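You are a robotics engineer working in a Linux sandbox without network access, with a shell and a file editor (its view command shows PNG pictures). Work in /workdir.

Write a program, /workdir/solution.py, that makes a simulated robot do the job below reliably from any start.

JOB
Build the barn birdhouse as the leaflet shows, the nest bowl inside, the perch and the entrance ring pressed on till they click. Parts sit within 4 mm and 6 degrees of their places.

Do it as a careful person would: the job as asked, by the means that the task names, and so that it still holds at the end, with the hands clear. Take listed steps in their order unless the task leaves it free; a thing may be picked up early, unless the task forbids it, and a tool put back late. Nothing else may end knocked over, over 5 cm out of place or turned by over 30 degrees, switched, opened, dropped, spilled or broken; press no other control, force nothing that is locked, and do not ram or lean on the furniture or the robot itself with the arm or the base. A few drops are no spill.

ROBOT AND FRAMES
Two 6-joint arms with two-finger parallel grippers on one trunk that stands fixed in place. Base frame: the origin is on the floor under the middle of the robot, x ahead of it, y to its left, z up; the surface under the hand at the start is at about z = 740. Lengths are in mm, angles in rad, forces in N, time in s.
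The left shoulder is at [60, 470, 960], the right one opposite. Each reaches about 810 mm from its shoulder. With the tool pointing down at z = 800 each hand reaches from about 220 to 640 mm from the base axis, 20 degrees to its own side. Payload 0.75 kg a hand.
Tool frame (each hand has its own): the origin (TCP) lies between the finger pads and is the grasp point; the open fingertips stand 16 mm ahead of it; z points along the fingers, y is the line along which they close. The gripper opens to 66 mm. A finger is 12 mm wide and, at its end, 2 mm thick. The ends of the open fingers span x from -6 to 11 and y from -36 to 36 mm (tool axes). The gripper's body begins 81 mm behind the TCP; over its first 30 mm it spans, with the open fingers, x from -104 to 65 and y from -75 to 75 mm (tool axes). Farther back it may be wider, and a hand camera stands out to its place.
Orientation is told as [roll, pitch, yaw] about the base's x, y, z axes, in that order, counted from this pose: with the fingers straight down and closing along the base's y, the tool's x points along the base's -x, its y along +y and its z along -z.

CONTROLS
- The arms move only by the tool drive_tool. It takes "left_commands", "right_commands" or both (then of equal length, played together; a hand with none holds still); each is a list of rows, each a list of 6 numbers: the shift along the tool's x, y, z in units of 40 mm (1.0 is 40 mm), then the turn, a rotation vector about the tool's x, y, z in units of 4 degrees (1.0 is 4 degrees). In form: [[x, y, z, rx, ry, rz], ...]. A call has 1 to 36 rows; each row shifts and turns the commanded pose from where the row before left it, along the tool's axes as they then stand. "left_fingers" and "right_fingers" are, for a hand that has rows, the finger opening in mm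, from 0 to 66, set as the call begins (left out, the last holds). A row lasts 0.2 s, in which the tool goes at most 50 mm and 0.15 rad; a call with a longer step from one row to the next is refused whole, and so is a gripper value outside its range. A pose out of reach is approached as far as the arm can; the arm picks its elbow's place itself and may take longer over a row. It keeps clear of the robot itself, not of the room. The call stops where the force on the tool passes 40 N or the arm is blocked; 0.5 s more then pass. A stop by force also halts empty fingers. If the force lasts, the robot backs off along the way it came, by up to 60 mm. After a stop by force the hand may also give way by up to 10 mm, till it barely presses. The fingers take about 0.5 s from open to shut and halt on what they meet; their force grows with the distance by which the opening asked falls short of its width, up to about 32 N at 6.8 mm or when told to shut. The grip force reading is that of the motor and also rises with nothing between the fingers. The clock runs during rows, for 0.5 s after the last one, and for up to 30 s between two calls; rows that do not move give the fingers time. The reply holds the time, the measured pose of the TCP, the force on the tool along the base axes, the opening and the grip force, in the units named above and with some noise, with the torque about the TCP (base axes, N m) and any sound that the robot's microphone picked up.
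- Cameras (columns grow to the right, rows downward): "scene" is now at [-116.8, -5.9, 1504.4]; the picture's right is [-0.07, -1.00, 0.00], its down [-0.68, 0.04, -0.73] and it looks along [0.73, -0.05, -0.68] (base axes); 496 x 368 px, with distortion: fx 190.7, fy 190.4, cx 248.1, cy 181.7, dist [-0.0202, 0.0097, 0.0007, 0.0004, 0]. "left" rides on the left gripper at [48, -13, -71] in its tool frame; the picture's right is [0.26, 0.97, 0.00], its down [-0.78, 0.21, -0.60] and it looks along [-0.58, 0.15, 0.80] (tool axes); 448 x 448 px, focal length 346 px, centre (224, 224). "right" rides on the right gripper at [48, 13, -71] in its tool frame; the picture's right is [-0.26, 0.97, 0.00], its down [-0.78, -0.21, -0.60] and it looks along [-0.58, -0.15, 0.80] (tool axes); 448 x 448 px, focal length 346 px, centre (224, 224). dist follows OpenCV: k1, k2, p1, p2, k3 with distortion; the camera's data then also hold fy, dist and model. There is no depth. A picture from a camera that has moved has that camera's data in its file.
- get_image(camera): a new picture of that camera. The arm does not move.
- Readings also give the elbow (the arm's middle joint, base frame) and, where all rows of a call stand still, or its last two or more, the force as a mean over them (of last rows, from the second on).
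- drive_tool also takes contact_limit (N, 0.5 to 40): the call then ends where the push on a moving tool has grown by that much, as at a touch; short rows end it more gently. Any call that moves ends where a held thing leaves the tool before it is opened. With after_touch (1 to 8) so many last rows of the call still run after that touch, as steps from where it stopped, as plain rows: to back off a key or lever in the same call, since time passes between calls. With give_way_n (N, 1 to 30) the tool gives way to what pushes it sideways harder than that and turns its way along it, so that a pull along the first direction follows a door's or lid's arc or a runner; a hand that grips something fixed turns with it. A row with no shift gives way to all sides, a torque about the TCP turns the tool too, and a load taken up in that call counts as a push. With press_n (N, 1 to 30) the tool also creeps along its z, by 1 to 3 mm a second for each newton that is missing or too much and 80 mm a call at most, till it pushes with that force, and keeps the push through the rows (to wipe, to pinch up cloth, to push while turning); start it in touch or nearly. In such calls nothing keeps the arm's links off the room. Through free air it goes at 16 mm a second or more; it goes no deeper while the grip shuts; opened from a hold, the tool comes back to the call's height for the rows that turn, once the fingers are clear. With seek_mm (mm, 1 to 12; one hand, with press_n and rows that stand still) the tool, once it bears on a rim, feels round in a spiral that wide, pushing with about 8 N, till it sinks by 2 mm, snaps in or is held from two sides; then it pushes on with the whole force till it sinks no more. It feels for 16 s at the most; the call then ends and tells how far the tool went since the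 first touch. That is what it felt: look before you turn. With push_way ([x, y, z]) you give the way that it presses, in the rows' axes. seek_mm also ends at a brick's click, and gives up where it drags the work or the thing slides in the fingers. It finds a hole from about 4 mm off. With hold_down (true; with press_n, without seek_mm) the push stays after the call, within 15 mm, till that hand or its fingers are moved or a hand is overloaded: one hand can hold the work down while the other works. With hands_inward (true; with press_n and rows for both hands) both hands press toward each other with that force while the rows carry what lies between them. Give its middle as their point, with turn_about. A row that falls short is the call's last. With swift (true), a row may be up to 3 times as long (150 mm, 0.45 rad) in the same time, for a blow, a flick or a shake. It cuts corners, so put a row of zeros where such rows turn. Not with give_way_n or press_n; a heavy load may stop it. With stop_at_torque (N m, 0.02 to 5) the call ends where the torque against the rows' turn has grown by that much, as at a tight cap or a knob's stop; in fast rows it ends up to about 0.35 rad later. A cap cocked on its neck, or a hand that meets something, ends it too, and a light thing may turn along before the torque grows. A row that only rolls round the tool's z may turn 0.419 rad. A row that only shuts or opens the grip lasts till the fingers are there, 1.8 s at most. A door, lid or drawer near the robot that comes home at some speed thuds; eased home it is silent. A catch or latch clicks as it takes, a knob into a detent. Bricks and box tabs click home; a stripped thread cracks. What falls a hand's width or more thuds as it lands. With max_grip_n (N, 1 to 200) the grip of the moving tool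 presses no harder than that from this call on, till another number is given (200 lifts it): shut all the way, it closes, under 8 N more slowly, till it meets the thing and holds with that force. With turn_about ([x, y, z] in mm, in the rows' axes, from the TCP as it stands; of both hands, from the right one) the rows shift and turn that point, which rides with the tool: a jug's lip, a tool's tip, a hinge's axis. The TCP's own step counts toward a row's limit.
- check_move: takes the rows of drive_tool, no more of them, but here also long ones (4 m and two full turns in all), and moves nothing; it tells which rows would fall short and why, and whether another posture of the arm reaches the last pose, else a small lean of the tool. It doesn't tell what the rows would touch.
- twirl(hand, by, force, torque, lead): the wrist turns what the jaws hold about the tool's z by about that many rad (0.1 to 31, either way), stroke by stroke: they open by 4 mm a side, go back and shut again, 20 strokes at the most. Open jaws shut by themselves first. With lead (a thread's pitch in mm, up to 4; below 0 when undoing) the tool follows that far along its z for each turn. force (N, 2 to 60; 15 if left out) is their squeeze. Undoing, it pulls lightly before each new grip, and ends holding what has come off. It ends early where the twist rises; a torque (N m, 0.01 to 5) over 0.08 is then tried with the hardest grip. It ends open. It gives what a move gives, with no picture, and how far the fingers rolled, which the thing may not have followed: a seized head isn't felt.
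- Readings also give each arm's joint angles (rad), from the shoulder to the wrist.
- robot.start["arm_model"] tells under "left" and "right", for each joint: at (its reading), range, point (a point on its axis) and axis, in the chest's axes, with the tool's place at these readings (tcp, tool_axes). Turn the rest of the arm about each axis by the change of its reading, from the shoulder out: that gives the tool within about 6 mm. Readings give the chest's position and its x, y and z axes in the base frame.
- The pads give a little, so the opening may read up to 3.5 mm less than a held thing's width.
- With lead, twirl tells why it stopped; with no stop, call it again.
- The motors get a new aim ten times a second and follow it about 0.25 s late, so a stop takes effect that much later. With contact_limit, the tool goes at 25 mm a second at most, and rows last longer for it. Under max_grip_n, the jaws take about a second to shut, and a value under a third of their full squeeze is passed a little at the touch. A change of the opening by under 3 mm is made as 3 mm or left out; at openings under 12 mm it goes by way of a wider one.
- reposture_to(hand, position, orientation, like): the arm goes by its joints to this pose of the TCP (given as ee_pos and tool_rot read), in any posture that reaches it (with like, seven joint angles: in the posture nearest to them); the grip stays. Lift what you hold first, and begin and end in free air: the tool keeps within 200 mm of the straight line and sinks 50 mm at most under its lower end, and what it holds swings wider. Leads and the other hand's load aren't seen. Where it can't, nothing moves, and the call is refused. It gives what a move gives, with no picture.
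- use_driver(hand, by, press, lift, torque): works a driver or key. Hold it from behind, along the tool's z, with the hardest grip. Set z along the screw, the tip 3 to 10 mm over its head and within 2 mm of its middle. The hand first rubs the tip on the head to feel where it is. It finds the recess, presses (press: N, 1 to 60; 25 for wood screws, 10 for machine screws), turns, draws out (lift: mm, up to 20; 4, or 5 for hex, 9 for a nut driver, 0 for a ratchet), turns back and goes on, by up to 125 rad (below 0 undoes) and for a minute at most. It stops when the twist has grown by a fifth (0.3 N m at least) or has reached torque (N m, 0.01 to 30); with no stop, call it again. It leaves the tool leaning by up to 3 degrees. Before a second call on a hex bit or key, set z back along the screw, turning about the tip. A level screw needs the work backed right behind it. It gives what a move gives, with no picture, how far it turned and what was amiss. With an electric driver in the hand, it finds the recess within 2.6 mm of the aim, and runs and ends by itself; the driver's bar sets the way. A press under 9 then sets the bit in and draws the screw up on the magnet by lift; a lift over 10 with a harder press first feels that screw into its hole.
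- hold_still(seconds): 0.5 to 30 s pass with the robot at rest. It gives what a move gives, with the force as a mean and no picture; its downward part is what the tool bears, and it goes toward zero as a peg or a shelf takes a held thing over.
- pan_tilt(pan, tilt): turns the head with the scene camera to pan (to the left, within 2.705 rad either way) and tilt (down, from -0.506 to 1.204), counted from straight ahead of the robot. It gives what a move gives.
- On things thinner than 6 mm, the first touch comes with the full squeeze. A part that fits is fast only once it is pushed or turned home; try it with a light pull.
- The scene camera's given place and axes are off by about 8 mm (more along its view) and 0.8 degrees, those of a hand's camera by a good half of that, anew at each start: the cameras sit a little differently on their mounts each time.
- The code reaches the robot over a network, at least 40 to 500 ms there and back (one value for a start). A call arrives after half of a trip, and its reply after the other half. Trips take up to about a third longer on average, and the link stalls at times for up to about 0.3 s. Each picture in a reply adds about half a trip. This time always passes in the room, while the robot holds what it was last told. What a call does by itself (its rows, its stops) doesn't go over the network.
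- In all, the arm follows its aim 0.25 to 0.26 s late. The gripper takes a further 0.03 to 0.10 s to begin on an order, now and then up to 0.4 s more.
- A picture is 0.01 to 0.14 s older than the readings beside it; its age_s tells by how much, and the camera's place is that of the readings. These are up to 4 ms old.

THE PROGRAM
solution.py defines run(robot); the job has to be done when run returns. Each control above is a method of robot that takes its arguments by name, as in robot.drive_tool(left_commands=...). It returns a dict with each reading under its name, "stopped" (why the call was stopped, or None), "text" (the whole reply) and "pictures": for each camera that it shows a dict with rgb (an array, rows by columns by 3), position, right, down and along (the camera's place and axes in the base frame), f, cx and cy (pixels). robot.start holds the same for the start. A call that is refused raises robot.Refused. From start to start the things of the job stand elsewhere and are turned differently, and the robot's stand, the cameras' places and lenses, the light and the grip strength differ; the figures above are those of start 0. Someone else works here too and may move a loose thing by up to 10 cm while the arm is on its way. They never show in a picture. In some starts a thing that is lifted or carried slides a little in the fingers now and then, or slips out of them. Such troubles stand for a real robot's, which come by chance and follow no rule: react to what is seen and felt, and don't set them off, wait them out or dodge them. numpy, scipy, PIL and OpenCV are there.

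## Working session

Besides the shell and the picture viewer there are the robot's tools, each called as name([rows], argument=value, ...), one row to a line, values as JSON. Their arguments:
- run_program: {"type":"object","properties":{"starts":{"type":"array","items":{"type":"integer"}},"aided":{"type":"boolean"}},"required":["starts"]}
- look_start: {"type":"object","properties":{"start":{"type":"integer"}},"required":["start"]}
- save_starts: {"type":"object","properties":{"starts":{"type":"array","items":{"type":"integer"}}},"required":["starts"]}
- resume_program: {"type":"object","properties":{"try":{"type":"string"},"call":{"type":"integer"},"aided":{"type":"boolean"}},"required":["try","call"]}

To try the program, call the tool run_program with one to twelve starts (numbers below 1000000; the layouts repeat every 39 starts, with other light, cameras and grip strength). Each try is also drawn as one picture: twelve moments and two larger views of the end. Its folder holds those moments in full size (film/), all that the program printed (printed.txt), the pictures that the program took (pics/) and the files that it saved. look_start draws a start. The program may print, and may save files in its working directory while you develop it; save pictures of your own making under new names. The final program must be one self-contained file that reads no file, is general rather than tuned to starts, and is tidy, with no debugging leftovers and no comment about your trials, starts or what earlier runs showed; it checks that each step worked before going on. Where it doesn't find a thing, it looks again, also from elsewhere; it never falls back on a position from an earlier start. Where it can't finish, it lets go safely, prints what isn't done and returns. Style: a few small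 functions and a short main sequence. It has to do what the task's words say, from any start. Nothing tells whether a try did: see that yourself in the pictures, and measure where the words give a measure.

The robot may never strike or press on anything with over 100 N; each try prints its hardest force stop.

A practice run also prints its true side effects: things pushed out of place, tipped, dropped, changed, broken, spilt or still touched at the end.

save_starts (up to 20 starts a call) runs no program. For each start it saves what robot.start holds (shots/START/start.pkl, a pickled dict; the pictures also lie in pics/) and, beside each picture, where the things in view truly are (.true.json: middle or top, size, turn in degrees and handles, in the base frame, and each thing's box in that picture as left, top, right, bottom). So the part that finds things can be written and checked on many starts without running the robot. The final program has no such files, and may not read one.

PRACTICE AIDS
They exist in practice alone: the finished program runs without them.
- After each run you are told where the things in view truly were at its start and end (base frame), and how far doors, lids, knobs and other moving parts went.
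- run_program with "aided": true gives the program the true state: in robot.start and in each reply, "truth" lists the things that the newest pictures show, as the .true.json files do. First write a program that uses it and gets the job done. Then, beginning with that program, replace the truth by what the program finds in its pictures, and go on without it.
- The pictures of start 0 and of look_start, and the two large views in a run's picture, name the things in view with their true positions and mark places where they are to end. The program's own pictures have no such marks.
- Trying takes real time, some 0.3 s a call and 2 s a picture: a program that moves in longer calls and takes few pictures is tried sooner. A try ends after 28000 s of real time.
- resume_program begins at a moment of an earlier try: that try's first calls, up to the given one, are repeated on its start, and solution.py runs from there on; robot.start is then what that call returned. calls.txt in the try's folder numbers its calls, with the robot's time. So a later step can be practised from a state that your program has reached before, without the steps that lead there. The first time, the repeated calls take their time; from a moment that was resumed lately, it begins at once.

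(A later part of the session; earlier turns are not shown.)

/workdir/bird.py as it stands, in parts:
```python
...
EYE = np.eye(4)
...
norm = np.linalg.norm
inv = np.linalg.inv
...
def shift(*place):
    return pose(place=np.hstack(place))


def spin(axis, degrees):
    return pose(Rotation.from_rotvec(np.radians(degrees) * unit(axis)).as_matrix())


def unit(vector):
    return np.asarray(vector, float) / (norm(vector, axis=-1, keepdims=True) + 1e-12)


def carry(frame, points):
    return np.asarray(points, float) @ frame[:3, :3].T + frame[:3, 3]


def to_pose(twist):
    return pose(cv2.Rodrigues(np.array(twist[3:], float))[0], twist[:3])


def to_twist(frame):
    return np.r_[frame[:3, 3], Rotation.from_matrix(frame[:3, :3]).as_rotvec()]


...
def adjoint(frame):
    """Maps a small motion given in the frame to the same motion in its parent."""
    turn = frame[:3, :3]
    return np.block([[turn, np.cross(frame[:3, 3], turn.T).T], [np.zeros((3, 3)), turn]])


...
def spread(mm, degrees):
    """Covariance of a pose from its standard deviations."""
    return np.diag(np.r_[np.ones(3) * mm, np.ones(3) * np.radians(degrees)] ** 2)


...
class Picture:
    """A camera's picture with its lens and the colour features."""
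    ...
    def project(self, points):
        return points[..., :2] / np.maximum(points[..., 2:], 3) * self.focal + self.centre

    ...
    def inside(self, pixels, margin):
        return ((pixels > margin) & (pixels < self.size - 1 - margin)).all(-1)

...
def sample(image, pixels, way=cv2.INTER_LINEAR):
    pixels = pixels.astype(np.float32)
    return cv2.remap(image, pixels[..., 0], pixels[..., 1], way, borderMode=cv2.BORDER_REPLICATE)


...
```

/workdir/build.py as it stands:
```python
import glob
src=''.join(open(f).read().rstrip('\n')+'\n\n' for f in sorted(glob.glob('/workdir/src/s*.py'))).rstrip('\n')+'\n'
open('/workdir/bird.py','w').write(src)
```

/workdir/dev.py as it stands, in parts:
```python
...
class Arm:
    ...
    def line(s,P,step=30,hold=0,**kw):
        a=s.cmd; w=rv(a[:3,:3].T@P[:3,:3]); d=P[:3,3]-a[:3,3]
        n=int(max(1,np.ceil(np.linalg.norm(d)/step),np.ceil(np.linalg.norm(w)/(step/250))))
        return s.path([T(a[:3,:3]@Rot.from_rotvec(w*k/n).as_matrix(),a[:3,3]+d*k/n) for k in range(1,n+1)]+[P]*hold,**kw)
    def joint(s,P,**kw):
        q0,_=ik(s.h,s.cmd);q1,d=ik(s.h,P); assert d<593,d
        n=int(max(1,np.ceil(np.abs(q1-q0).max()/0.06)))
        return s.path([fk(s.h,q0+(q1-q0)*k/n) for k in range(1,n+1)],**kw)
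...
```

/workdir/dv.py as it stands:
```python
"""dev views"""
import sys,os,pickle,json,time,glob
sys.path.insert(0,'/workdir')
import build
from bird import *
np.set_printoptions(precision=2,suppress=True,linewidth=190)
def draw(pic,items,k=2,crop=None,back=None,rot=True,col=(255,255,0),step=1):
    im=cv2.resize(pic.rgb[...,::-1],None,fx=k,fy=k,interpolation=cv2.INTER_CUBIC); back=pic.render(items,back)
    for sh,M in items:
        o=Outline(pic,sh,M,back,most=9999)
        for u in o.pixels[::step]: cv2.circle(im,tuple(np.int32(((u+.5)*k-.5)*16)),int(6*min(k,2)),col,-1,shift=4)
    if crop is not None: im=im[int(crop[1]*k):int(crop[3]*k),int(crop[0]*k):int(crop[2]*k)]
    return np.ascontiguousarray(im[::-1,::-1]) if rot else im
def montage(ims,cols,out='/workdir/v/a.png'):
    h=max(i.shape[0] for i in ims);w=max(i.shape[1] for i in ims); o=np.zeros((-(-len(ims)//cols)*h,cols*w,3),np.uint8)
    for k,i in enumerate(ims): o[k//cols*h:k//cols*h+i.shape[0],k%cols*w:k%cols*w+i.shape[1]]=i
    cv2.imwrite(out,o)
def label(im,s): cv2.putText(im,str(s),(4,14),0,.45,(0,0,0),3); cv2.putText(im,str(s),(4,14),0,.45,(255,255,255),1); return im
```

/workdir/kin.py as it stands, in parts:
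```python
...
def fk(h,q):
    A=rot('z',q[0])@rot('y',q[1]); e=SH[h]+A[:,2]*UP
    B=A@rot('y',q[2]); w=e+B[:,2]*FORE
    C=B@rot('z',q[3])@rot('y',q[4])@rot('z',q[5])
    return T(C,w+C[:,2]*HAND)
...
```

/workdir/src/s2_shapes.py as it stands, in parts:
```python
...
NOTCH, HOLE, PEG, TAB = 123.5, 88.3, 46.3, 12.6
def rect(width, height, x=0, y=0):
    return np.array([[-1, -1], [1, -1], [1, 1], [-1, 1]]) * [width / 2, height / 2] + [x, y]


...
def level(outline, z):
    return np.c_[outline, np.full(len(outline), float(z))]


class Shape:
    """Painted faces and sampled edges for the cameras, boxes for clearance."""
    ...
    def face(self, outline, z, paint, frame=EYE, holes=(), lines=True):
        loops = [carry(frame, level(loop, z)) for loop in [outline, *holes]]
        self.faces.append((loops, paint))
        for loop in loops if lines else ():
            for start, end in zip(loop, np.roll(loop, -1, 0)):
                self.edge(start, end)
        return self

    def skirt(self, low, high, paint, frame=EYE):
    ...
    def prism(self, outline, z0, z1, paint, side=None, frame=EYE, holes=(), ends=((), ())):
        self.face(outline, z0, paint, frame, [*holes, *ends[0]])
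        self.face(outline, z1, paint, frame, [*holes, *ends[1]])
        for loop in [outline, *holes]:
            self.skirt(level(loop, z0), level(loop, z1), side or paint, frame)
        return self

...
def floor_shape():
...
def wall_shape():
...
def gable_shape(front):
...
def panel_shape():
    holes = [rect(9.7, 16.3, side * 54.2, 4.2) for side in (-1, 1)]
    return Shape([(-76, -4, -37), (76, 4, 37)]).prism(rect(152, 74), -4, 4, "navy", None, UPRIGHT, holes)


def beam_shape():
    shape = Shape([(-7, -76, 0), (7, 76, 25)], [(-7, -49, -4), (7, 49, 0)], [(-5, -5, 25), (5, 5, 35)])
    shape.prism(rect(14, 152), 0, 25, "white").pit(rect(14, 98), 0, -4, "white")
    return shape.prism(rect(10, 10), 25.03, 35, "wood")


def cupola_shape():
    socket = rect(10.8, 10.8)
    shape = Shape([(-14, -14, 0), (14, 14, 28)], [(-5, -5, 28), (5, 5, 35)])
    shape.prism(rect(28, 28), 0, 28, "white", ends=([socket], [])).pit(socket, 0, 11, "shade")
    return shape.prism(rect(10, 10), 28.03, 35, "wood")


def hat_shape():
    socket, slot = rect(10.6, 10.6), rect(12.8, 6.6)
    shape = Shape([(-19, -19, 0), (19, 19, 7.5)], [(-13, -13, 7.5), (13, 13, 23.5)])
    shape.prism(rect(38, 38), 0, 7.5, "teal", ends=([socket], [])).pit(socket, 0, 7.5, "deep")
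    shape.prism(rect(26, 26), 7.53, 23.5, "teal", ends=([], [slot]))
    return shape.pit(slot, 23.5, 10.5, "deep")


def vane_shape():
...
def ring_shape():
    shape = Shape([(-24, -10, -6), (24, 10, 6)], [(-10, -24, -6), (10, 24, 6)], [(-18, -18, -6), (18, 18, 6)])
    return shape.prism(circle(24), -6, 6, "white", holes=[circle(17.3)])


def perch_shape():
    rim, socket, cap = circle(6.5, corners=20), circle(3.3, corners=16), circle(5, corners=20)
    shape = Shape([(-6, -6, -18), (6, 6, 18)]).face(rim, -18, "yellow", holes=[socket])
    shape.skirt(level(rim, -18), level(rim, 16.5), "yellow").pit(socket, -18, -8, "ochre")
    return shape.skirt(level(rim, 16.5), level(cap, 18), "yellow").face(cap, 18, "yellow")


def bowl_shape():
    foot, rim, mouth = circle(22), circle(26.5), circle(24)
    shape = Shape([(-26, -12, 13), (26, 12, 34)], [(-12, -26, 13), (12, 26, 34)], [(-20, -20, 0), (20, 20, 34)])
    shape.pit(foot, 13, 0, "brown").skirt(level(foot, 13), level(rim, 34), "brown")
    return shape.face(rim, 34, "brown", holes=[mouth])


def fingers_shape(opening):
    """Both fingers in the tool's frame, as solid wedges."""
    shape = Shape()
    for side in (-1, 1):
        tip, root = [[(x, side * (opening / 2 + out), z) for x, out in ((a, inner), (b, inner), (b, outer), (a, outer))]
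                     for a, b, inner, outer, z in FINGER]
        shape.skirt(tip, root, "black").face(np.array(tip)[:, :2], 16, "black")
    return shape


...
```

View /workdir/v/a.png

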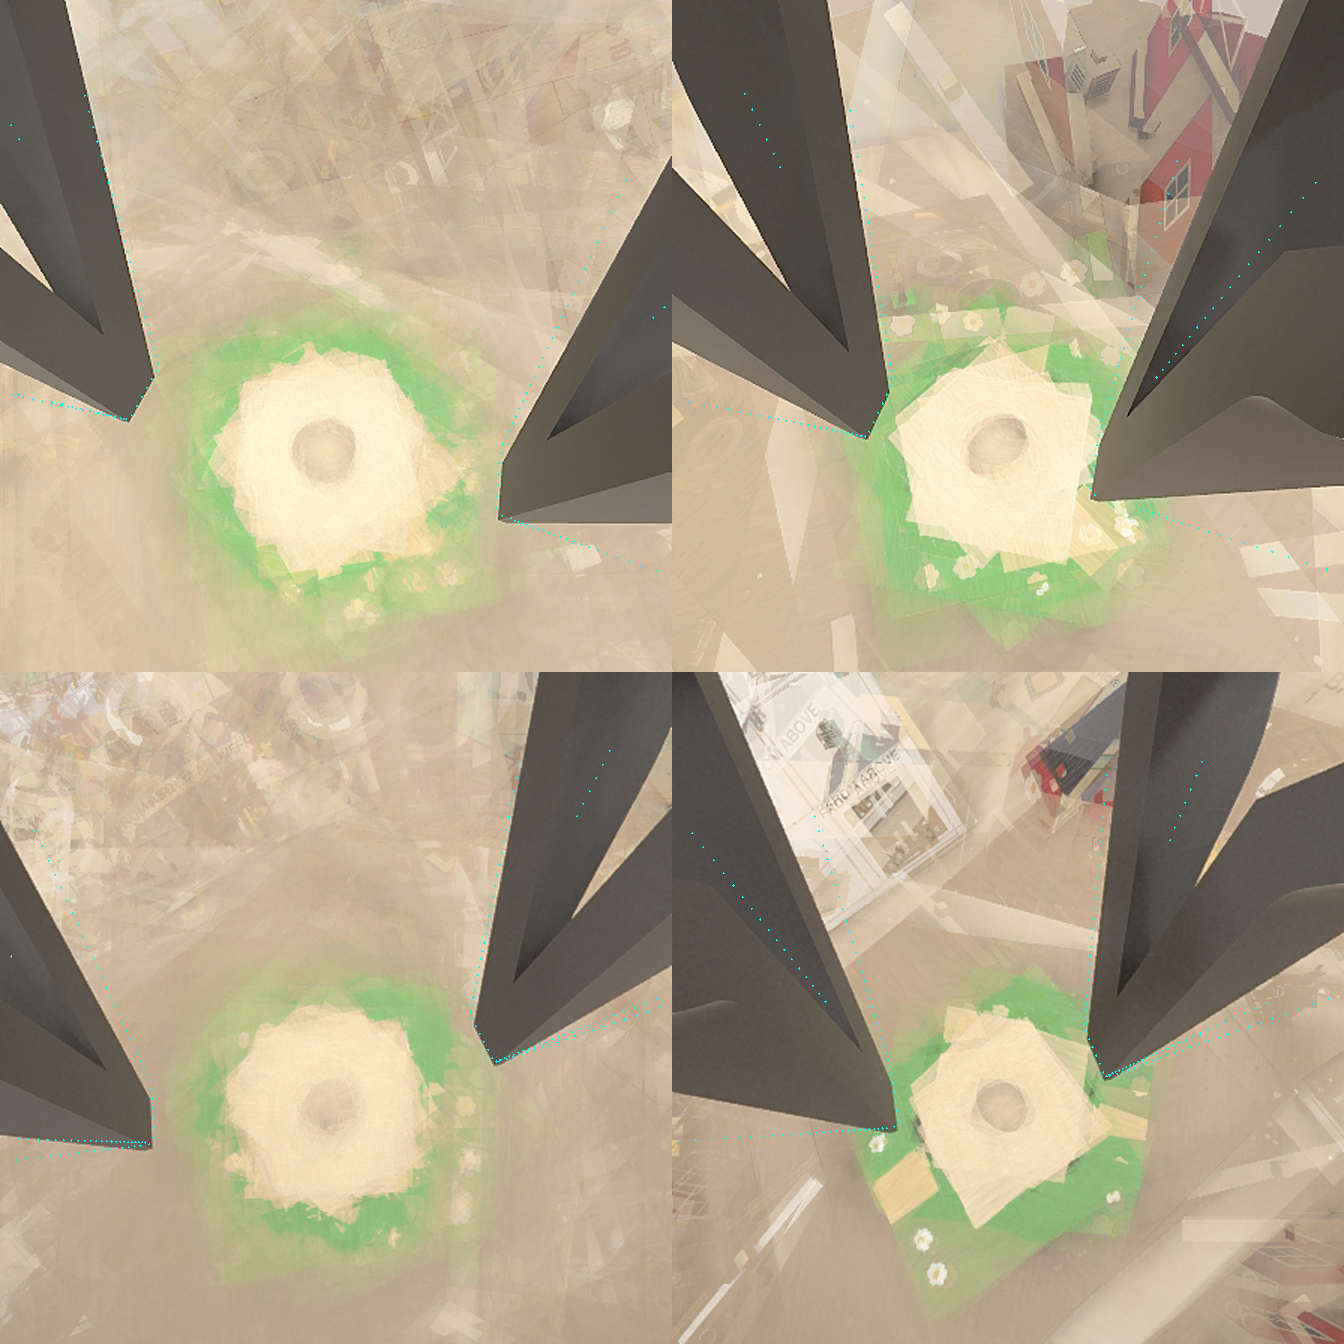

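```bash
cd /workdir; cat > t1.py <<'E'
from dv import *
import bird
from scipy.optimize import least_squares
cams=pickle.load(open('v/cams.pkl','rb'))
# silhouette points by thresholding, model = convex hull of wedge
def verts(P,w,side):
    xa,xb,i0,o0,zt,ra,rb,i1,oa,ob=P
    return np.array([(xa,i0,zt),(xb,i0,zt),(xb,o0,zt),(xa,o0,zt),(ra,i1,-35),(rb,i1,-35),(rb,ob,-35),(ra,oa,-35)])*[1,side,1]+[0,side*w/2,0]
D=[]
for k,(h,M,ims,d) in enumerate(cams):
    for w in(66,40):
        p=Picture({**d,'rgb':ims[w]},0); g=cv2.resize(p.light.mean(2),None,fx=4,fy=4,interpolation=cv2.INTER_CUBIC)
        m=(g<.5*cv2.dilate(g,np.ones((21,21)))).astype(np.uint8)|(g<.06); m=cv2.morphologyEx(m.astype(np.uint8),cv2.MORPH_OPEN,np.ones((9,9)))
        cs=[c[:,0] for c in cv2.findContours(m,cv2.RETR_EXTERNAL,cv2.CHAIN_APPROX_NONE)[0]]
        pts=(np.vstack(cs)[::8]+.5)/4-.5; pts=pts[p.inside(pts,4)]; D.append((k,w,p,pts))
def dist(P,M,w,p,pts):
    out=[]
    for side in(-1,1):
        u=p.project(carry(inv(M),verts(P,w,side))); H=u[cv2.convexHull(u.astype(np.float32),returnPoints=False)[:,0]]
        t=unit(np.roll(H,-1,0)-H); n=t[:,::-1]*[1,-1]; out.append(((pts[:,None]-H)*n).sum(2).max(1))
    return np.min(out,0)
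P0=np.array([-4,8,0,2,16,-13,22,0,12,12.]); x=np.zeros(10+24)
for sc in(6,2,.7):
    sel=[np.abs(dist(P0+x[:10],cams[k][1]@to_pose(x[10+6*k:][:6]*[1,1,1,.01,.01,.01]),w,p,pts))<sc*3 for k,w,p,pts in D]
    def res(x):
        r=[dist(P0+x[:10],to_pose(x[10+6*k:][:6]*[.3,.3,.3,.001,.001,.007])@cams[k][1],w,p,pts[s])*.3 for (k,w,p,pts),s in zip(D,sel)]
        return np.r_[np.concatenate(r),x[10:],x[:10]*.05]
    s=least_squares(res,x,loss='soft_l1',f_scale=sc*.3); x=s.x; print(P0+x[:10],np.median(np.abs(s.fun))/.3,len(s.fun)); 
print(x[10:].reshape(4,6))
o=[]
for k,w,p,pts in D[4:]:
    im=cv2.resize((255*(p.rgb[...,::-1]/255)**.6).astype(np.uint8),None,fx=1.2,fy=1.2)
    for side in(-1,1):
        u=p.project(carry(inv(to_pose(x[10+6*k:][:6]*[.3,.3,.3,.001,.001,.007])@cams[k][1]),verts(P0+x[:10],w,side)))
        for a,b in[(0,1),(1,2),(2,3),(3,0),(0,4),(1,5),(2,6),(3,7),(4,5),(5,6),(6,7),(7,4)]: cv2.line(im,tuple(np.int32((u[a]+.5)*1.2*16-8)),tuple(np.int32((u[b]+.5)*1.2*16-8)),(255,255,0),1,cv2.LINE_AA,4)
    o.append(im[::-1,::-1])
montage(o,2)
E
time python3 t1.py
```

```text
[  1.32   8.85  -1.38   1.59  16.05 -15.35  23.48   2.8    8.74  13.68] 2.1305161728809026 3946
[  0.63   9.41  -1.19   3.14  16.29 -19.93  24.2    4.05   4.05  15.85] 1.515207413961658 1167
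[  0.63   9.41  -1.19   3.14  16.29 -19.93  24.2    4.05   4.05  15.85] 9.213322596772688 337
[[ -6.63   3.27   4.63   0.68   1.65   1.52]
 [  2.7    5.08   5.5   -0.36   1.23   2.69]
 [ -0.04   5.04  -8.09 -14.23  -0.16   9.22]
 [  4.    -7.55  -2.65  -4.93  -3.01   1.46]]
real	0m7.235s
user	0m11.333s
sys	0m0.227s
```

View /workdir/v/a.png

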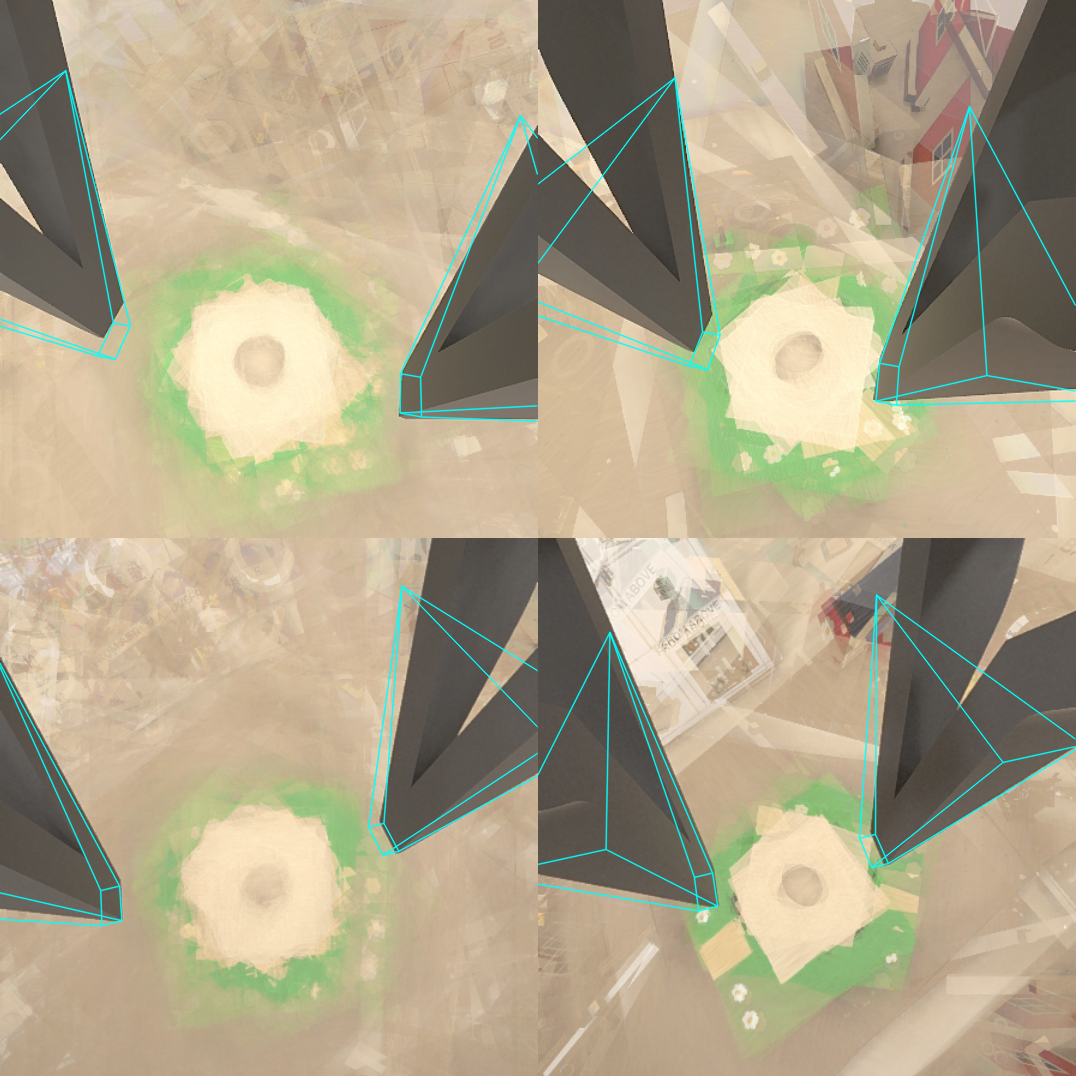

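```bash
cd /workdir; cat > t1.py <<'E'
from dv import *
from scipy.optimize import least_squares
cams=pickle.load(open('v/cams.pkl','rb'))
def verts(P,w,side):
    xa,xb,i0,o0,zt,ra,rb,i1,oa,ob=P
    return np.array([(xa,i0,zt),(xb,i0,zt),(xb,o0,zt),(xa,o0,zt),(ra,i1,-35),(rb,i1,-35),(rb,ob,-35),(ra,oa,-35)])*[1,side,1]+[0,side*w/2,0]
E_=[(0,1),(1,2),(2,3),(3,0),(0,4),(1,5),(2,6),(3,7)]
D=[(k,w,Picture({**d,'rgb':ims[w]},0)) for k,(h,M,ims,d) in enumerate(cams) for w in(66,40)]
P0=np.array([-4,8,0,2,16,-13,20,0,12,12.]); x=np.zeros(20+24)
def camM(x,k): return to_pose(x[20+6*k:][:6]*[.3,.3,.3,.001,.001,.007])@cams[k][1]
def par(x,side): return P0+x[:10]+side*x[10:20]
for R in(25,12,6,3,2):
    C=[]
    for k,w,p in D:
        for side in(-1,1):
            u=p.project(carry(inv(camM(x,k)),verts(par(x,side),w,side))); H=list(cv2.convexHull(u.astype(np.float32),returnPoints=False)[:,0])
            for a,b in zip(H,H[1:]+H[:1]):
                if (a,b) not in E_ and (b,a) not in E_: continue
                t=unit(u[b]-u[a]); n=t[::-1]*[1,-1]; n*=np.sign(n@(u[a]-u.mean(0)))
                L=norm(u[b]-u[a]); s=np.arange(4,L-3,4 if L<60 else 10)
                pts=u[a]+np.outer(s,t); pts=pts[p.inside(pts,6)]
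                if not len(pts): continue
                ts=np.arange(-R-1,R+1.1,.25); pr=sample(p.light.mean(2),pts[:,None]+n*ts[:,None],cv2.INTER_CUBIC); g=pr[:,4:]-pr[:,:-4]
                ok=g.max(1)>.05; C.append((k,w,p,side,a,b,(pts+np.outer(ts[2:-2][g.argmax(1)],n))[ok]))
    def res(x):
        r=[]
        for k,w,p,side,a,b,q in C:
            u=p.project(carry(inv(camM(x,k)),verts(par(x,side),w,side)[[a,b]])); r.append((q-u[0])@(unit(u[1]-u[0])[::-1]*[1,-1]))
        return np.r_[np.concatenate(r),x[20:],x[:10]*.05,x[10:20]*.5]
    s=least_squares(res,x,loss='soft_l1',f_scale=max(R/8,.3)); x=s.x; print(P0+x[:10],x[10:20],np.median(np.abs(s.fun)),len(s.fun))
print(x[20:].reshape(4,6))
o=[]
for k,w,p in D[4:]:
    im=cv2.resize((255*(p.rgb[...,::-1]/255)**.6).astype(np.uint8),None,fx=1.2,fy=1.2)
    for side in(-1,1):
        u=p.project(carry(inv(camM(x,k)),verts(par(x,side),w,side)))
        for a,b in E_: cv2.line(im,tuple(np.int32((u[a]+.5)*1.2*16-8)),tuple(np.int32((u[b]+.5)*1.2*16-8)),(255,255,0),1,cv2.LINE_AA,4)
    o.append(im[::-1,::-1][:450])
montage(o,2)
E
time python3 t1.py
```

```text
[ -0.38   9.3   -0.53   1.43  14.86 -18.45  18.9    4.5   12.    24.4 ] [ 0.17 -0.04 -0.3  -0.12  0.15 -0.71  0.12  0.3   0.   -0.24] 0.30950511959521215 673
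[ -0.98   8.92  -0.19   1.54  15.76 -19.12  18.83   4.82  12.    24.6 ] [-0.05 -0.05 -0.25 -0.24  0.12 -0.18  0.1  -0.11  0.   -0.42] 0.17298221878233816 694
[ -1.25   8.75  -0.05   1.76  15.97 -19.33  18.85   4.92  12.    24.48] [-0.09 -0.15 -0.27 -0.09  0.16 -0.1   0.17 -0.22  0.   -0.68] 0.14093546989225572 691
[ -1.25   8.8   -0.05   1.63  15.95 -19.35  18.86   4.93  12.    24.43] [-0.09 -0.05 -0.3  -0.34  0.15 -0.04  0.16 -0.24  0.   -0.65] 0.17941987139025797 691
[ -1.23   8.76  -0.06   1.78  15.9  -19.39  18.88   4.95  12.    24.39] [-0.11 -0.14 -0.31 -0.12  0.11 -0.05  0.13 -0.26  0.   -0.6 ] 0.19236809601190008 688
[[ 0.04  0.68 -1.9  -0.11  0.15 -0.39]
 [ 0.18  0.07  0.96  2.68 -0.07  0.75]
 [ 0.04  0.04  0.39 -0.11 -0.26 -0.77]
 [-0.38 -2.61 -0.36 -0.08  0.14  0.35]]
real	0m7.909s
user	0m9.923s
sys	0m0.229s
```

View /workdir/v/a.png

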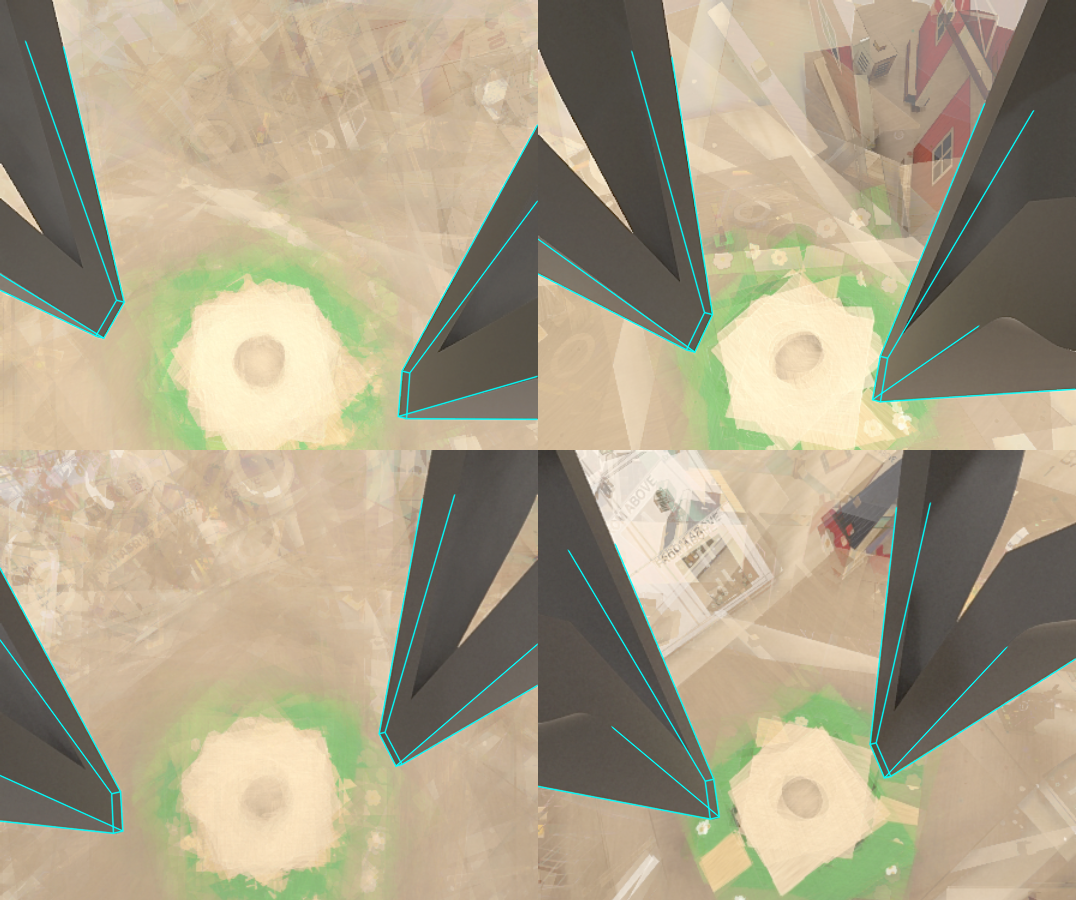

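```bash
cd /workdir
python3 - <<'E'
s=open('src/s2_shapes.py').read()
i=s.index('def fingers_shape')
s=s[:i]+'''def finger_section(opening, side, z):
    """The four corners of a finger's cross-section at z in the tool's frame."""
    share = (16 - z) / 51
    back, front, inner, outer = np.array([-1.2, 8.8, 0, 1.8]) + share * np.array([-18.2, 10.1, 4.9, 22.6])
    corners = np.array([(back, inner), (front, inner), (front, outer), (back, outer)])
    return level((corners + [0, opening / 2]) * [1, side], z)


def fingers_shape(opening):
    shape = Shape()
    for side in (-1, 1):
        tip, middle, root = [finger_section(opening, side, z) for z in (16, -30, -62)]
        shape.skirt(tip, middle, "black").face(tip[:, :2], 16, "black")
        shape.faces += Shape().skirt(middle, root, "black").faces
    return shape


def board_shape():
    """The project board with its racks, and the leaflet behind it."""
    shape = Shape([(-170, -400, -6), (170, 400, 0)]).face(rect(340, 800), 0, "board")
    for name, size in RACKS.items():
        x, y = RACKED[name][:2, 3]
        shape.prism(rect(*size, x, y), .03, 12, "wood")
        shape.boxes = np.r_[shape.boxes, [level(rect(*size, x, y), 0)[[0, 2]] + [[0, 0, 0], [0, 0, 12]]]]
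    steps = [[(200 + 28 * k, -330, 67 * k - 6), (400, 300, 67 * k + 61)] for k in range(4)]
    shape.boxes = np.r_[shape.boxes, steps]
    return shape


def stock_shape():
    """Walls and gables as they stand in their racks."""
    shape = Shape()
    for name in ("near wall", "far wall", "flower gable", "front gable"):
        part, frame = SHAPES[name], RACKED[name]
        shape.faces += [([carry(frame, loop) for loop in loops], paint) for loops, paint in part.faces]
        shape.edges = np.r_[shape.edges, part.edges @ frame[:3, :3].T + np.outer([1, 0, 0], frame[:3, 3])]
    return shape


TABLE, BOARD = 740, 746
RACKED = {name: shift(x, y, z) @ spin(Z, yaw) for name, x, y, z, yaw in [
    ("far wall", 30, 322, TAB, -90), ("near wall", 30, 178, TAB, -90),
    ("flower gable", 130, 325, TAB, -90), ("front gable", 130, 180, TAB, -90),
    ("first panel", 60, -255, 37, -90), ("second panel", 130, -255, 37, -90), ("vane", -25, -202, 12.7, 90)]}
RACKS = {"far wall": (20, 68), "near wall": (20, 68), "flower gable": (20, 84), "front gable": (20, 84),
         "first panel": (20, 164), "second panel": (20, 164), "vane": (18, 24)}
SHAPES = {
    "floor": floor_shape(), "bowl": bowl_shape(), "far wall": wall_shape(), "near wall": wall_shape(),
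    "flower gable": gable_shape(False), "front gable": gable_shape(True), "perch": perch_shape(),
    "ring": ring_shape(), "beam": beam_shape(), "first panel": panel_shape(), "second panel": panel_shape(),
    "cupola": cupola_shape(), "hat": hat_shape(), "vane": vane_shape(), "board": board_shape()}
'''
open('src/s2_shapes.py','w').write(s)
E
cat > src/s4_kinematics.py <<'E'

# ---------------------------------------------------------------- the arms' kinematics

HANDS = ("left", "right")
OTHER = dict(zip(HANDS, HANDS[::-1]))
SHOULDER = {"left": np.array([60, 470, 959.9]), "right": np.array([60, -470, 959.9])}
UPPER, FORE, HAND = 305.94, 300, 199.7
DOWN = np.diag([-1., 1, -1])
# Joints: heading, upper arm from the vertical, elbow bend, forearm roll, wrist bend, tool roll.
LOWEST = np.array([-2, -1.2, .47, -2.95, .25, -2.95])
HIGHEST = np.array([2, 1.37, 2.5, 2.95, 2.1, 2.95])
LEVERS = np.array([500, 500, 350, 150, 200, 60])
BODY = np.array([(-5, y, -108, 28) for y in (-52, -26, 0, 26, 52)] + [
    (-80, 0, -106, 30), (-45, 0, -118, 28), (52, -14, -80, 16), (52, 14, -80, 16), (32, 0, -105, 22),
    (0, 0, -150, 36), (0, 0, -200, 36)], float)


def swivel(axis, angles):
    cross = np.cross(np.eye(3), axis)
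    angles = np.asarray(angles)[..., None, None]
    return np.eye(3) + np.sin(angles) * cross + (1 - np.cos(angles)) * (cross @ cross)


def chain(hand, joints):
    """Orientations of the six links, and the places of elbow and wrist."""
    links = list(itertools.accumulate(
        [swivel(axis, joints[..., k]) for k, axis in enumerate((Z, Y, Y, Z, Y, Z))], np.matmul))
    elbow = SHOULDER[hand] + links[1][..., 2] * UPPER
    return links, elbow, elbow + links[2][..., 2] * FORE


def forward(hand, joints):
    links, _, wrist = chain(hand, joints)
    tool = np.zeros(joints.shape[:-1] + (4, 4)) + EYE
    tool[..., :3, :3], tool[..., :3, 3] = links[5], wrist + links[5][..., 2] * HAND
    return tool


def backward(hand, tool):
    tool = np.asarray(tool)
    x, y, z = np.moveaxis(tool[..., :3, 3] - tool[..., :3, 2] * HAND - SHOULDER[hand], -1, 0)
    bend = np.arccos(np.clip((x * x + y * y + z * z - UPPER ** 2 - FORE ** 2) / (2 * UPPER * FORE), -1, 1))
    heading = np.arctan2(y, x)
    lift = np.arctan2(np.hypot(x, y), z) - np.arctan2(FORE * np.sin(bend), UPPER + FORE * np.cos(bend))
    rest = swivel(Y, -lift - bend) @ swivel(Z, -heading) @ tool[..., :3, :3]
    return np.stack([heading, lift, bend, np.arctan2(rest[..., 1, 2], rest[..., 0, 2]),
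                     np.arccos(np.clip(rest[..., 2, 2], -1, 1)),
                     np.arctan2(rest[..., 2, 1], -rest[..., 2, 0])], -1)


def screws(hand, joints):
    """Motion of the tool (at the base frame's origin) for a small turn of each joint."""
    links, elbow, wrist = chain(hand, joints)
    axes = np.array([link[:, k] for link, k in zip(links, (2, 1, 1, 2, 1, 2))])
    return np.c_[np.cross([SHOULDER[hand]] * 2 + [elbow] + [wrist] * 3, axes), axes].T


def leeway(joints):
    """How far the joints are from their limits; negative when out of reach."""
    return np.minimum(joints - LOWEST, HIGHEST - joints).min(-1)


def spheres(hand, joints, opening):
    """Centres and radii of spheres that cover an arm, for rows of joint angles."""
    fingers = np.vstack([finger_section(opening, side, z) for side in (-1, 1) for z in (16, 8, 0, -10, -22, -36, -52, -70)])
    links, elbow, wrist = chain(hand, joints)
    local = np.vstack([fingers, BODY[:, :3]]) + [0, 0, HAND]
    arm = [wrist + (elbow - wrist) * share for share in (.17, .35, .55, .77, 1)] + [(elbow + SHOULDER[hand]) / 2]
    centres = np.concatenate([wrist[:, None] + local @ links[5].transpose(0, 2, 1), np.stack(arm, 1)], 1)
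    return centres, np.r_[np.zeros(len(fingers)), BODY[:, 3] + 3, 36, 38, 38, 38, 45, 50]
E
cat > src/s5_world.py <<'E'

# ---------------------------------------------------------------- what is where

JOINT_DOUBT = np.array([.015, .008, .01, .035, .03, .035])
TRUNK = [(shift(-60, 0, 805), np.array([230, 600, 35]))] + [
    (shift(*SHOULDER[hand][:2], 920), np.array([75, 75, 90])) for hand in HANDS]


class World:
    """A Kalman filter over the joints' zero errors, the cameras' mounts and the poses of all things."""

    def __init__(self):
        names = [*HANDS, *(hand + " eye" for hand in HANDS), *SHAPES]
        self.slot = {name: slice(6 * i, 6 * i + 6) for i, name in enumerate(names)}
        self.state, self.cover = np.zeros(6 * len(names)), np.zeros((6 * len(names),) * 2)
        self.parent, self.base, self.read, self.opening = {}, {}, {}, {}
        for hand in HANDS:
            self.cover[self.slot[hand], self.slot[hand]] = np.diag(JOINT_DOUBT ** 2)

    def put(self, name, parent, frame, cover):
        slot = self.slot[name]
        self.parent[name], self.base[name] = parent, frame
        self.state[slot] = self.cover[slot] = self.cover[:, slot] = 0
        self.cover[slot, slot] = cover

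    def loosen(self, name, cover):
        self.cover[self.slot[name], self.slot[name]] += cover

    def forget(self, name):
        self.parent.pop(name, None)

    def known(self):
        return [name for name in SHAPES if name in self.parent]

    def joints(self, hand):
        return self.read[hand] + self.state[self.slot[hand]]

    def shape(self, name):
        return fingers_shape(self.opening[name]) if name in HANDS else SHAPES[name]

    def locate(self, name):
        """The pose in the base frame, and how it moves with the state."""
        slope = np.zeros((6, len(self.state)))
        if name is None:
            return EYE, slope
        if name in HANDS:
            slope[:, self.slot[name]] = screws(name, self.joints(name))
            return forward(name, self.joints(name)), slope
        frame, slope = self.locate(self.parent[name])
        frame = frame @ self.base[name] @ to_pose(self.state[self.slot[name]])
        slope[:, self.slot[name]] = adjoint(frame)
        return frame, slope

    def pose(self, name, within=None):
        return inv(self.locate(within)[0]) @ self.locate(name)[0]

    def relate(self, name, within):
        (frame, slope), (outer, outer_slope) = self.locate(name), self.locate(within)
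        return inv(outer) @ frame, adjoint(inv(frame)) @ (slope - outer_slope)

    def doubt(self, name, within):
        slope = self.relate(name, within)[1]
        return slope @ self.cover @ slope.T + spread(.12, .07)

    def fuse(self, name, eye, fit):
        start = self.state.copy()
        for _ in range(3):
            frame, slope = self.relate(name, eye)
            miss = to_twist(inv(frame) @ fit.frame) + slope @ (self.state - start)
            gain = self.cover @ slope.T @ inv(np.eye(6) + fit.matrix @ self.doubt(name, eye))
            self.state = start + gain @ (fit.matrix @ miss + fit.vector)
        self.cover -= gain @ fit.matrix @ slope @ self.cover
        self.cover = (self.cover + self.cover.T) / 2

    def obstacles(self, ignore=()):
        """Inverse poses and half sizes of all boxes."""
        boxes = list(TRUNK)
        for name in self.known():
            if name not in ignore:
                frame = self.pose(name)
                boxes += [(frame @ shift(box.mean(0)), (box[1] - box[0]) / 2) for box in SHAPES[name].boxes]
        return inv(np.array([frame for frame, _ in boxes])), np.array([half for _, half in boxes])


def distances(points, obstacles):
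    """Distance of each point from the nearest box or the table; negative inside."""
    frames, halves = obstacles
    flat = points.reshape(-1, 3).astype(np.float32)
    out = flat[:, 2] - TABLE
    for frame, half in zip(frames.astype(np.float32), halves.astype(np.float32)):
        beyond = np.abs(flat @ frame[:3, :3].T + frame[:3, 3]) - half
        outside = np.maximum(beyond, 0)
        inside = np.minimum(np.maximum(np.maximum(beyond[:, 0], beyond[:, 1]), beyond[:, 2]), 0)
        out = np.minimum(out, np.sqrt(np.einsum("ij,ij->i", outside, outside)) + inside)
    return out.reshape(points.shape[:-1])


class Room:
    """The free space for one arm, with the other arm and all things as they stand."""

    def __init__(self, world, hand, ignore=(), rival=None):
        self.hand, other = hand, OTHER[hand]
        self.obstacles = world.obstacles(ignore)
        rival = world.joints(other)[None] if rival is None else np.atleast_2d(rival)
        centres, radii = spheres(other, rival, world.opening[other])
        keep = (radii > 0) | (np.arange(len(radii)) % 4 == 2)
        self.rival = centres[:, keep].reshape(-1, 3), np.tile(np.maximum(radii[keep], 9), len(rival))

    def free(self, points):
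        centres, radii = self.rival
        squares = (points ** 2).sum(-1)[..., None] - 2 * points @ centres.T + (centres ** 2).sum(-1)
        return np.minimum(distances(points, self.obstacles), (np.sqrt(np.abs(squares)) - radii).min(-1))

    def clearance(self, joints, opening, load=None):
        """Least clearance of the arm, and of the points that it carries, for each row of joint angles."""
        joints = np.atleast_2d(joints)
        centres, radii = spheres(self.hand, joints, opening)
        if load is not None:
            tools = forward(self.hand, joints)
            centres = np.concatenate([centres, load @ tools[:, :3, :3].transpose(0, 2, 1) + tools[:, None, :3, 3]], 1)
            radii = np.r_[radii, np.zeros(len(load))]
        return (self.free(centres) - radii).min(1)
E
cat > t1.py <<'E'
from dv import *
import kin
run='009_start33'
W,out=pickle.load(open(f'v/{run}.pkl','rb')); L=pickle.load(open(f'runs/{run}/log.pkl','rb'))
B=shift(450,30,746); ims=[]
q=np.array([.3,.2,1.2,.5,1,.4]); print(np.abs(forward('left',q)-kin.fk('left',q)).max(),backward('left',forward('left',q)))
def boxshape(boxes):
    s=Shape()
    for lo,hi in boxes: s.prism(np.array([[lo[0],lo[1]],[hi[0],lo[1]],[hi[0],hi[1]],[lo[0],hi[1]]]),lo[2],hi[2],'any')
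    return s
ex=boxshape([(f[:3,3]-h,f[:3,3]+h) for f,h in TRUNK]); lf=boxshape(SHAPES['board'].boxes[-4:])
for k in [6,12,24,30,36,40]:
    o=out[k]; p=Picture(L[o['i']][2],0); C=o['frame']@inv(W)
    items=[(SHAPES['board'],C@B),(ex,C),(lf,C@B)]+[(SHAPES[n],C@B@f) for n,f in RACKED.items()]
    ims.append(label(draw(p,items,1.1),k))
montage(ims,3)
E
time python3 t1.py
```

```text
0.0 [0.3 0.2 1.2 0.5 1.  0.4]
real	0m2.138s
user	0m1.910s
sys	0m0.221s
```

View /workdir/v/a.png

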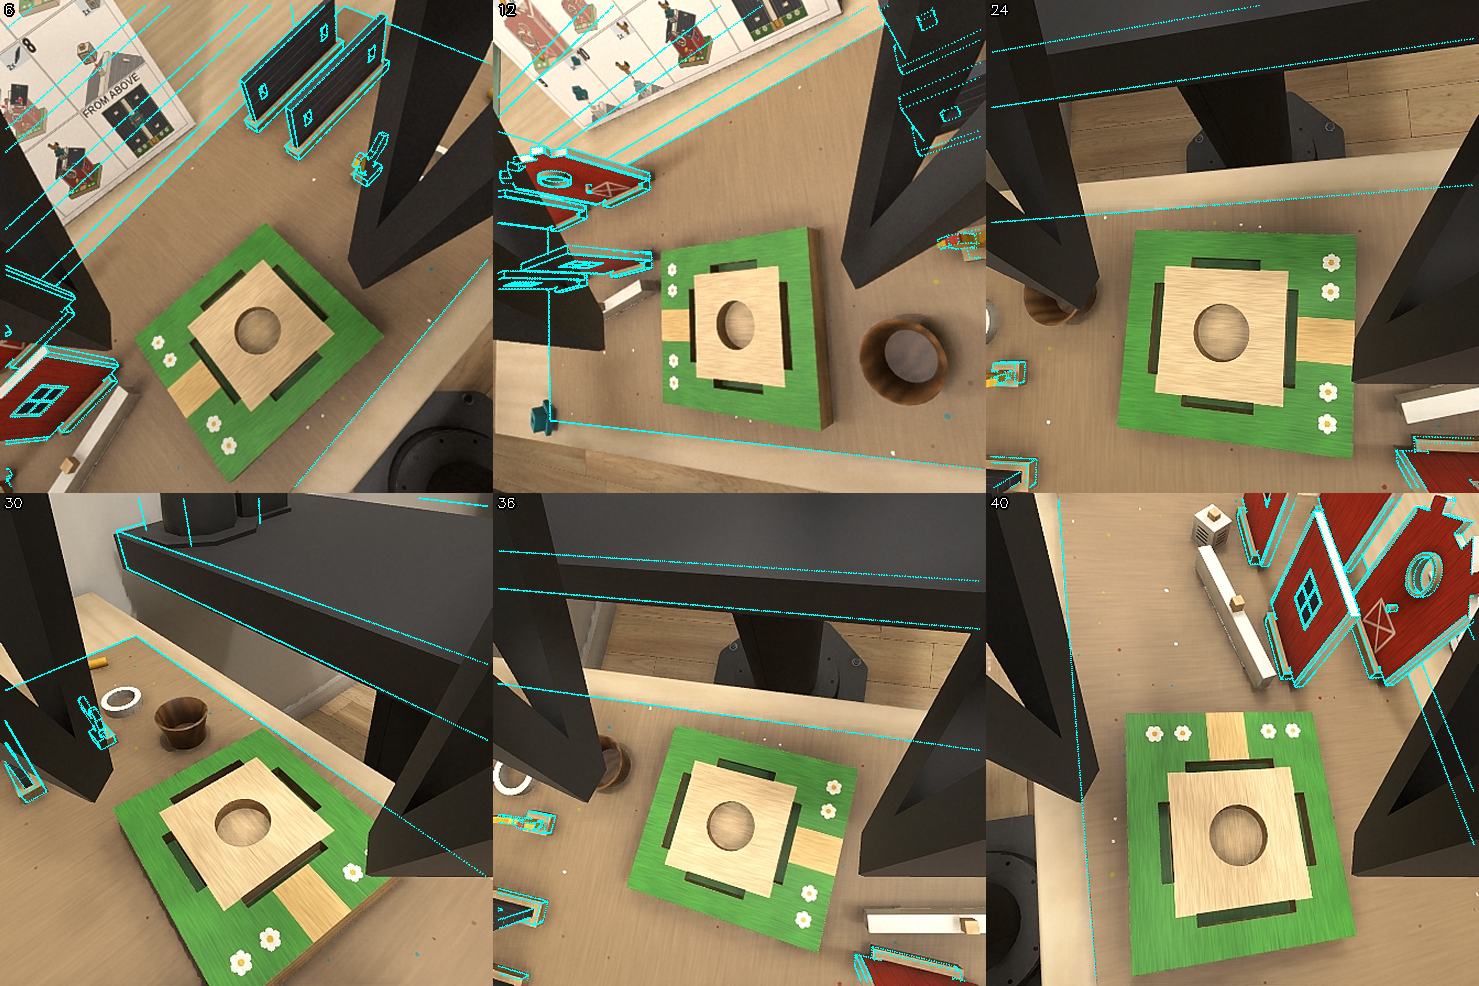

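```bash
cd /workdir; python3 - <<'E'
import pickle,re,collections
C=collections.Counter();ex={}
for run in ['005_start0','006_start0','007_start1','008_start33','009_start1']:
    for l in pickle.load(open(f'runs/{run}/log.pkl','rb')):
        if l[0]=='move':
            for line in l[3]['text'].split('\n'):
                k=re.sub(r'-?\d+\.?\d*','#',line)[:150]
                if not re.match(r'(left|right)_(ee|tool|ft|mom|grip|joint|elbow|mean)|time|chest|head',k): C[k]+=1; ex[k]=(line,l[3]['stopped'],[x for x in l[3] if not re.match('left_|right_|chest|head|time|text|stopped',x)])
for k,v in C.items(): print(v,ex[k])
E
```

```text
356 ("left joints allow a turn about the tool's z of: [2.967, -2.967]", None, ["left joints allow a turn about the tool's z of", 'truth'])
585 ("right joints allow a turn about the tool's z of: [2.967, -2.967]", None, ["right joints allow a turn about the tool's z of", 'truth'])
1 ('heard: thud, thud', None, ["left joints allow a turn about the tool's z of", 'heard', 'truth'])
113 ('stops so far: 1, the hardest at 40 N', None, ["left joints allow a turn about the tool's z of", 'stops so far', 'truth'])
1 ('stopped in row 36 (right hand): the force on the tool passed its limit at 40 N (the readings are from after the stop) (hand on the other arm); the commanded pose is now the measured one', 'stopped in row 36 (right hand): the force on the tool passed its limit at 40 N (the readings are from after the stop) (hand on the other arm); the commanded pose is now the measured one', ["right joints allow a turn about the tool's z of", 'stops so far', 'truth'])
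1 ('right hand out of reach, approached as far as the arm can: row 2 (row 2: the arm would meet the other arm; short by 23.0 mm and 0.0 rad)', None, ['right hand out of reach, approached as far as the arm can', "right joints allow a turn about the tool's z of", 'stops so far', 'truth'])
2 ('heard: thud', None, ["left joints allow a turn about the tool's z of", 'heard', 'stops so far', 'truth'])
2 ('left hand out of reach, approached as far as the arm can: row 1 (row 1: the arm would meet the other arm; short by 4.0 mm and 0.0 rad)', None, ['left hand out of reach, approached as far as the arm can', "left joints allow a turn about the tool's z of", 'truth'])
```

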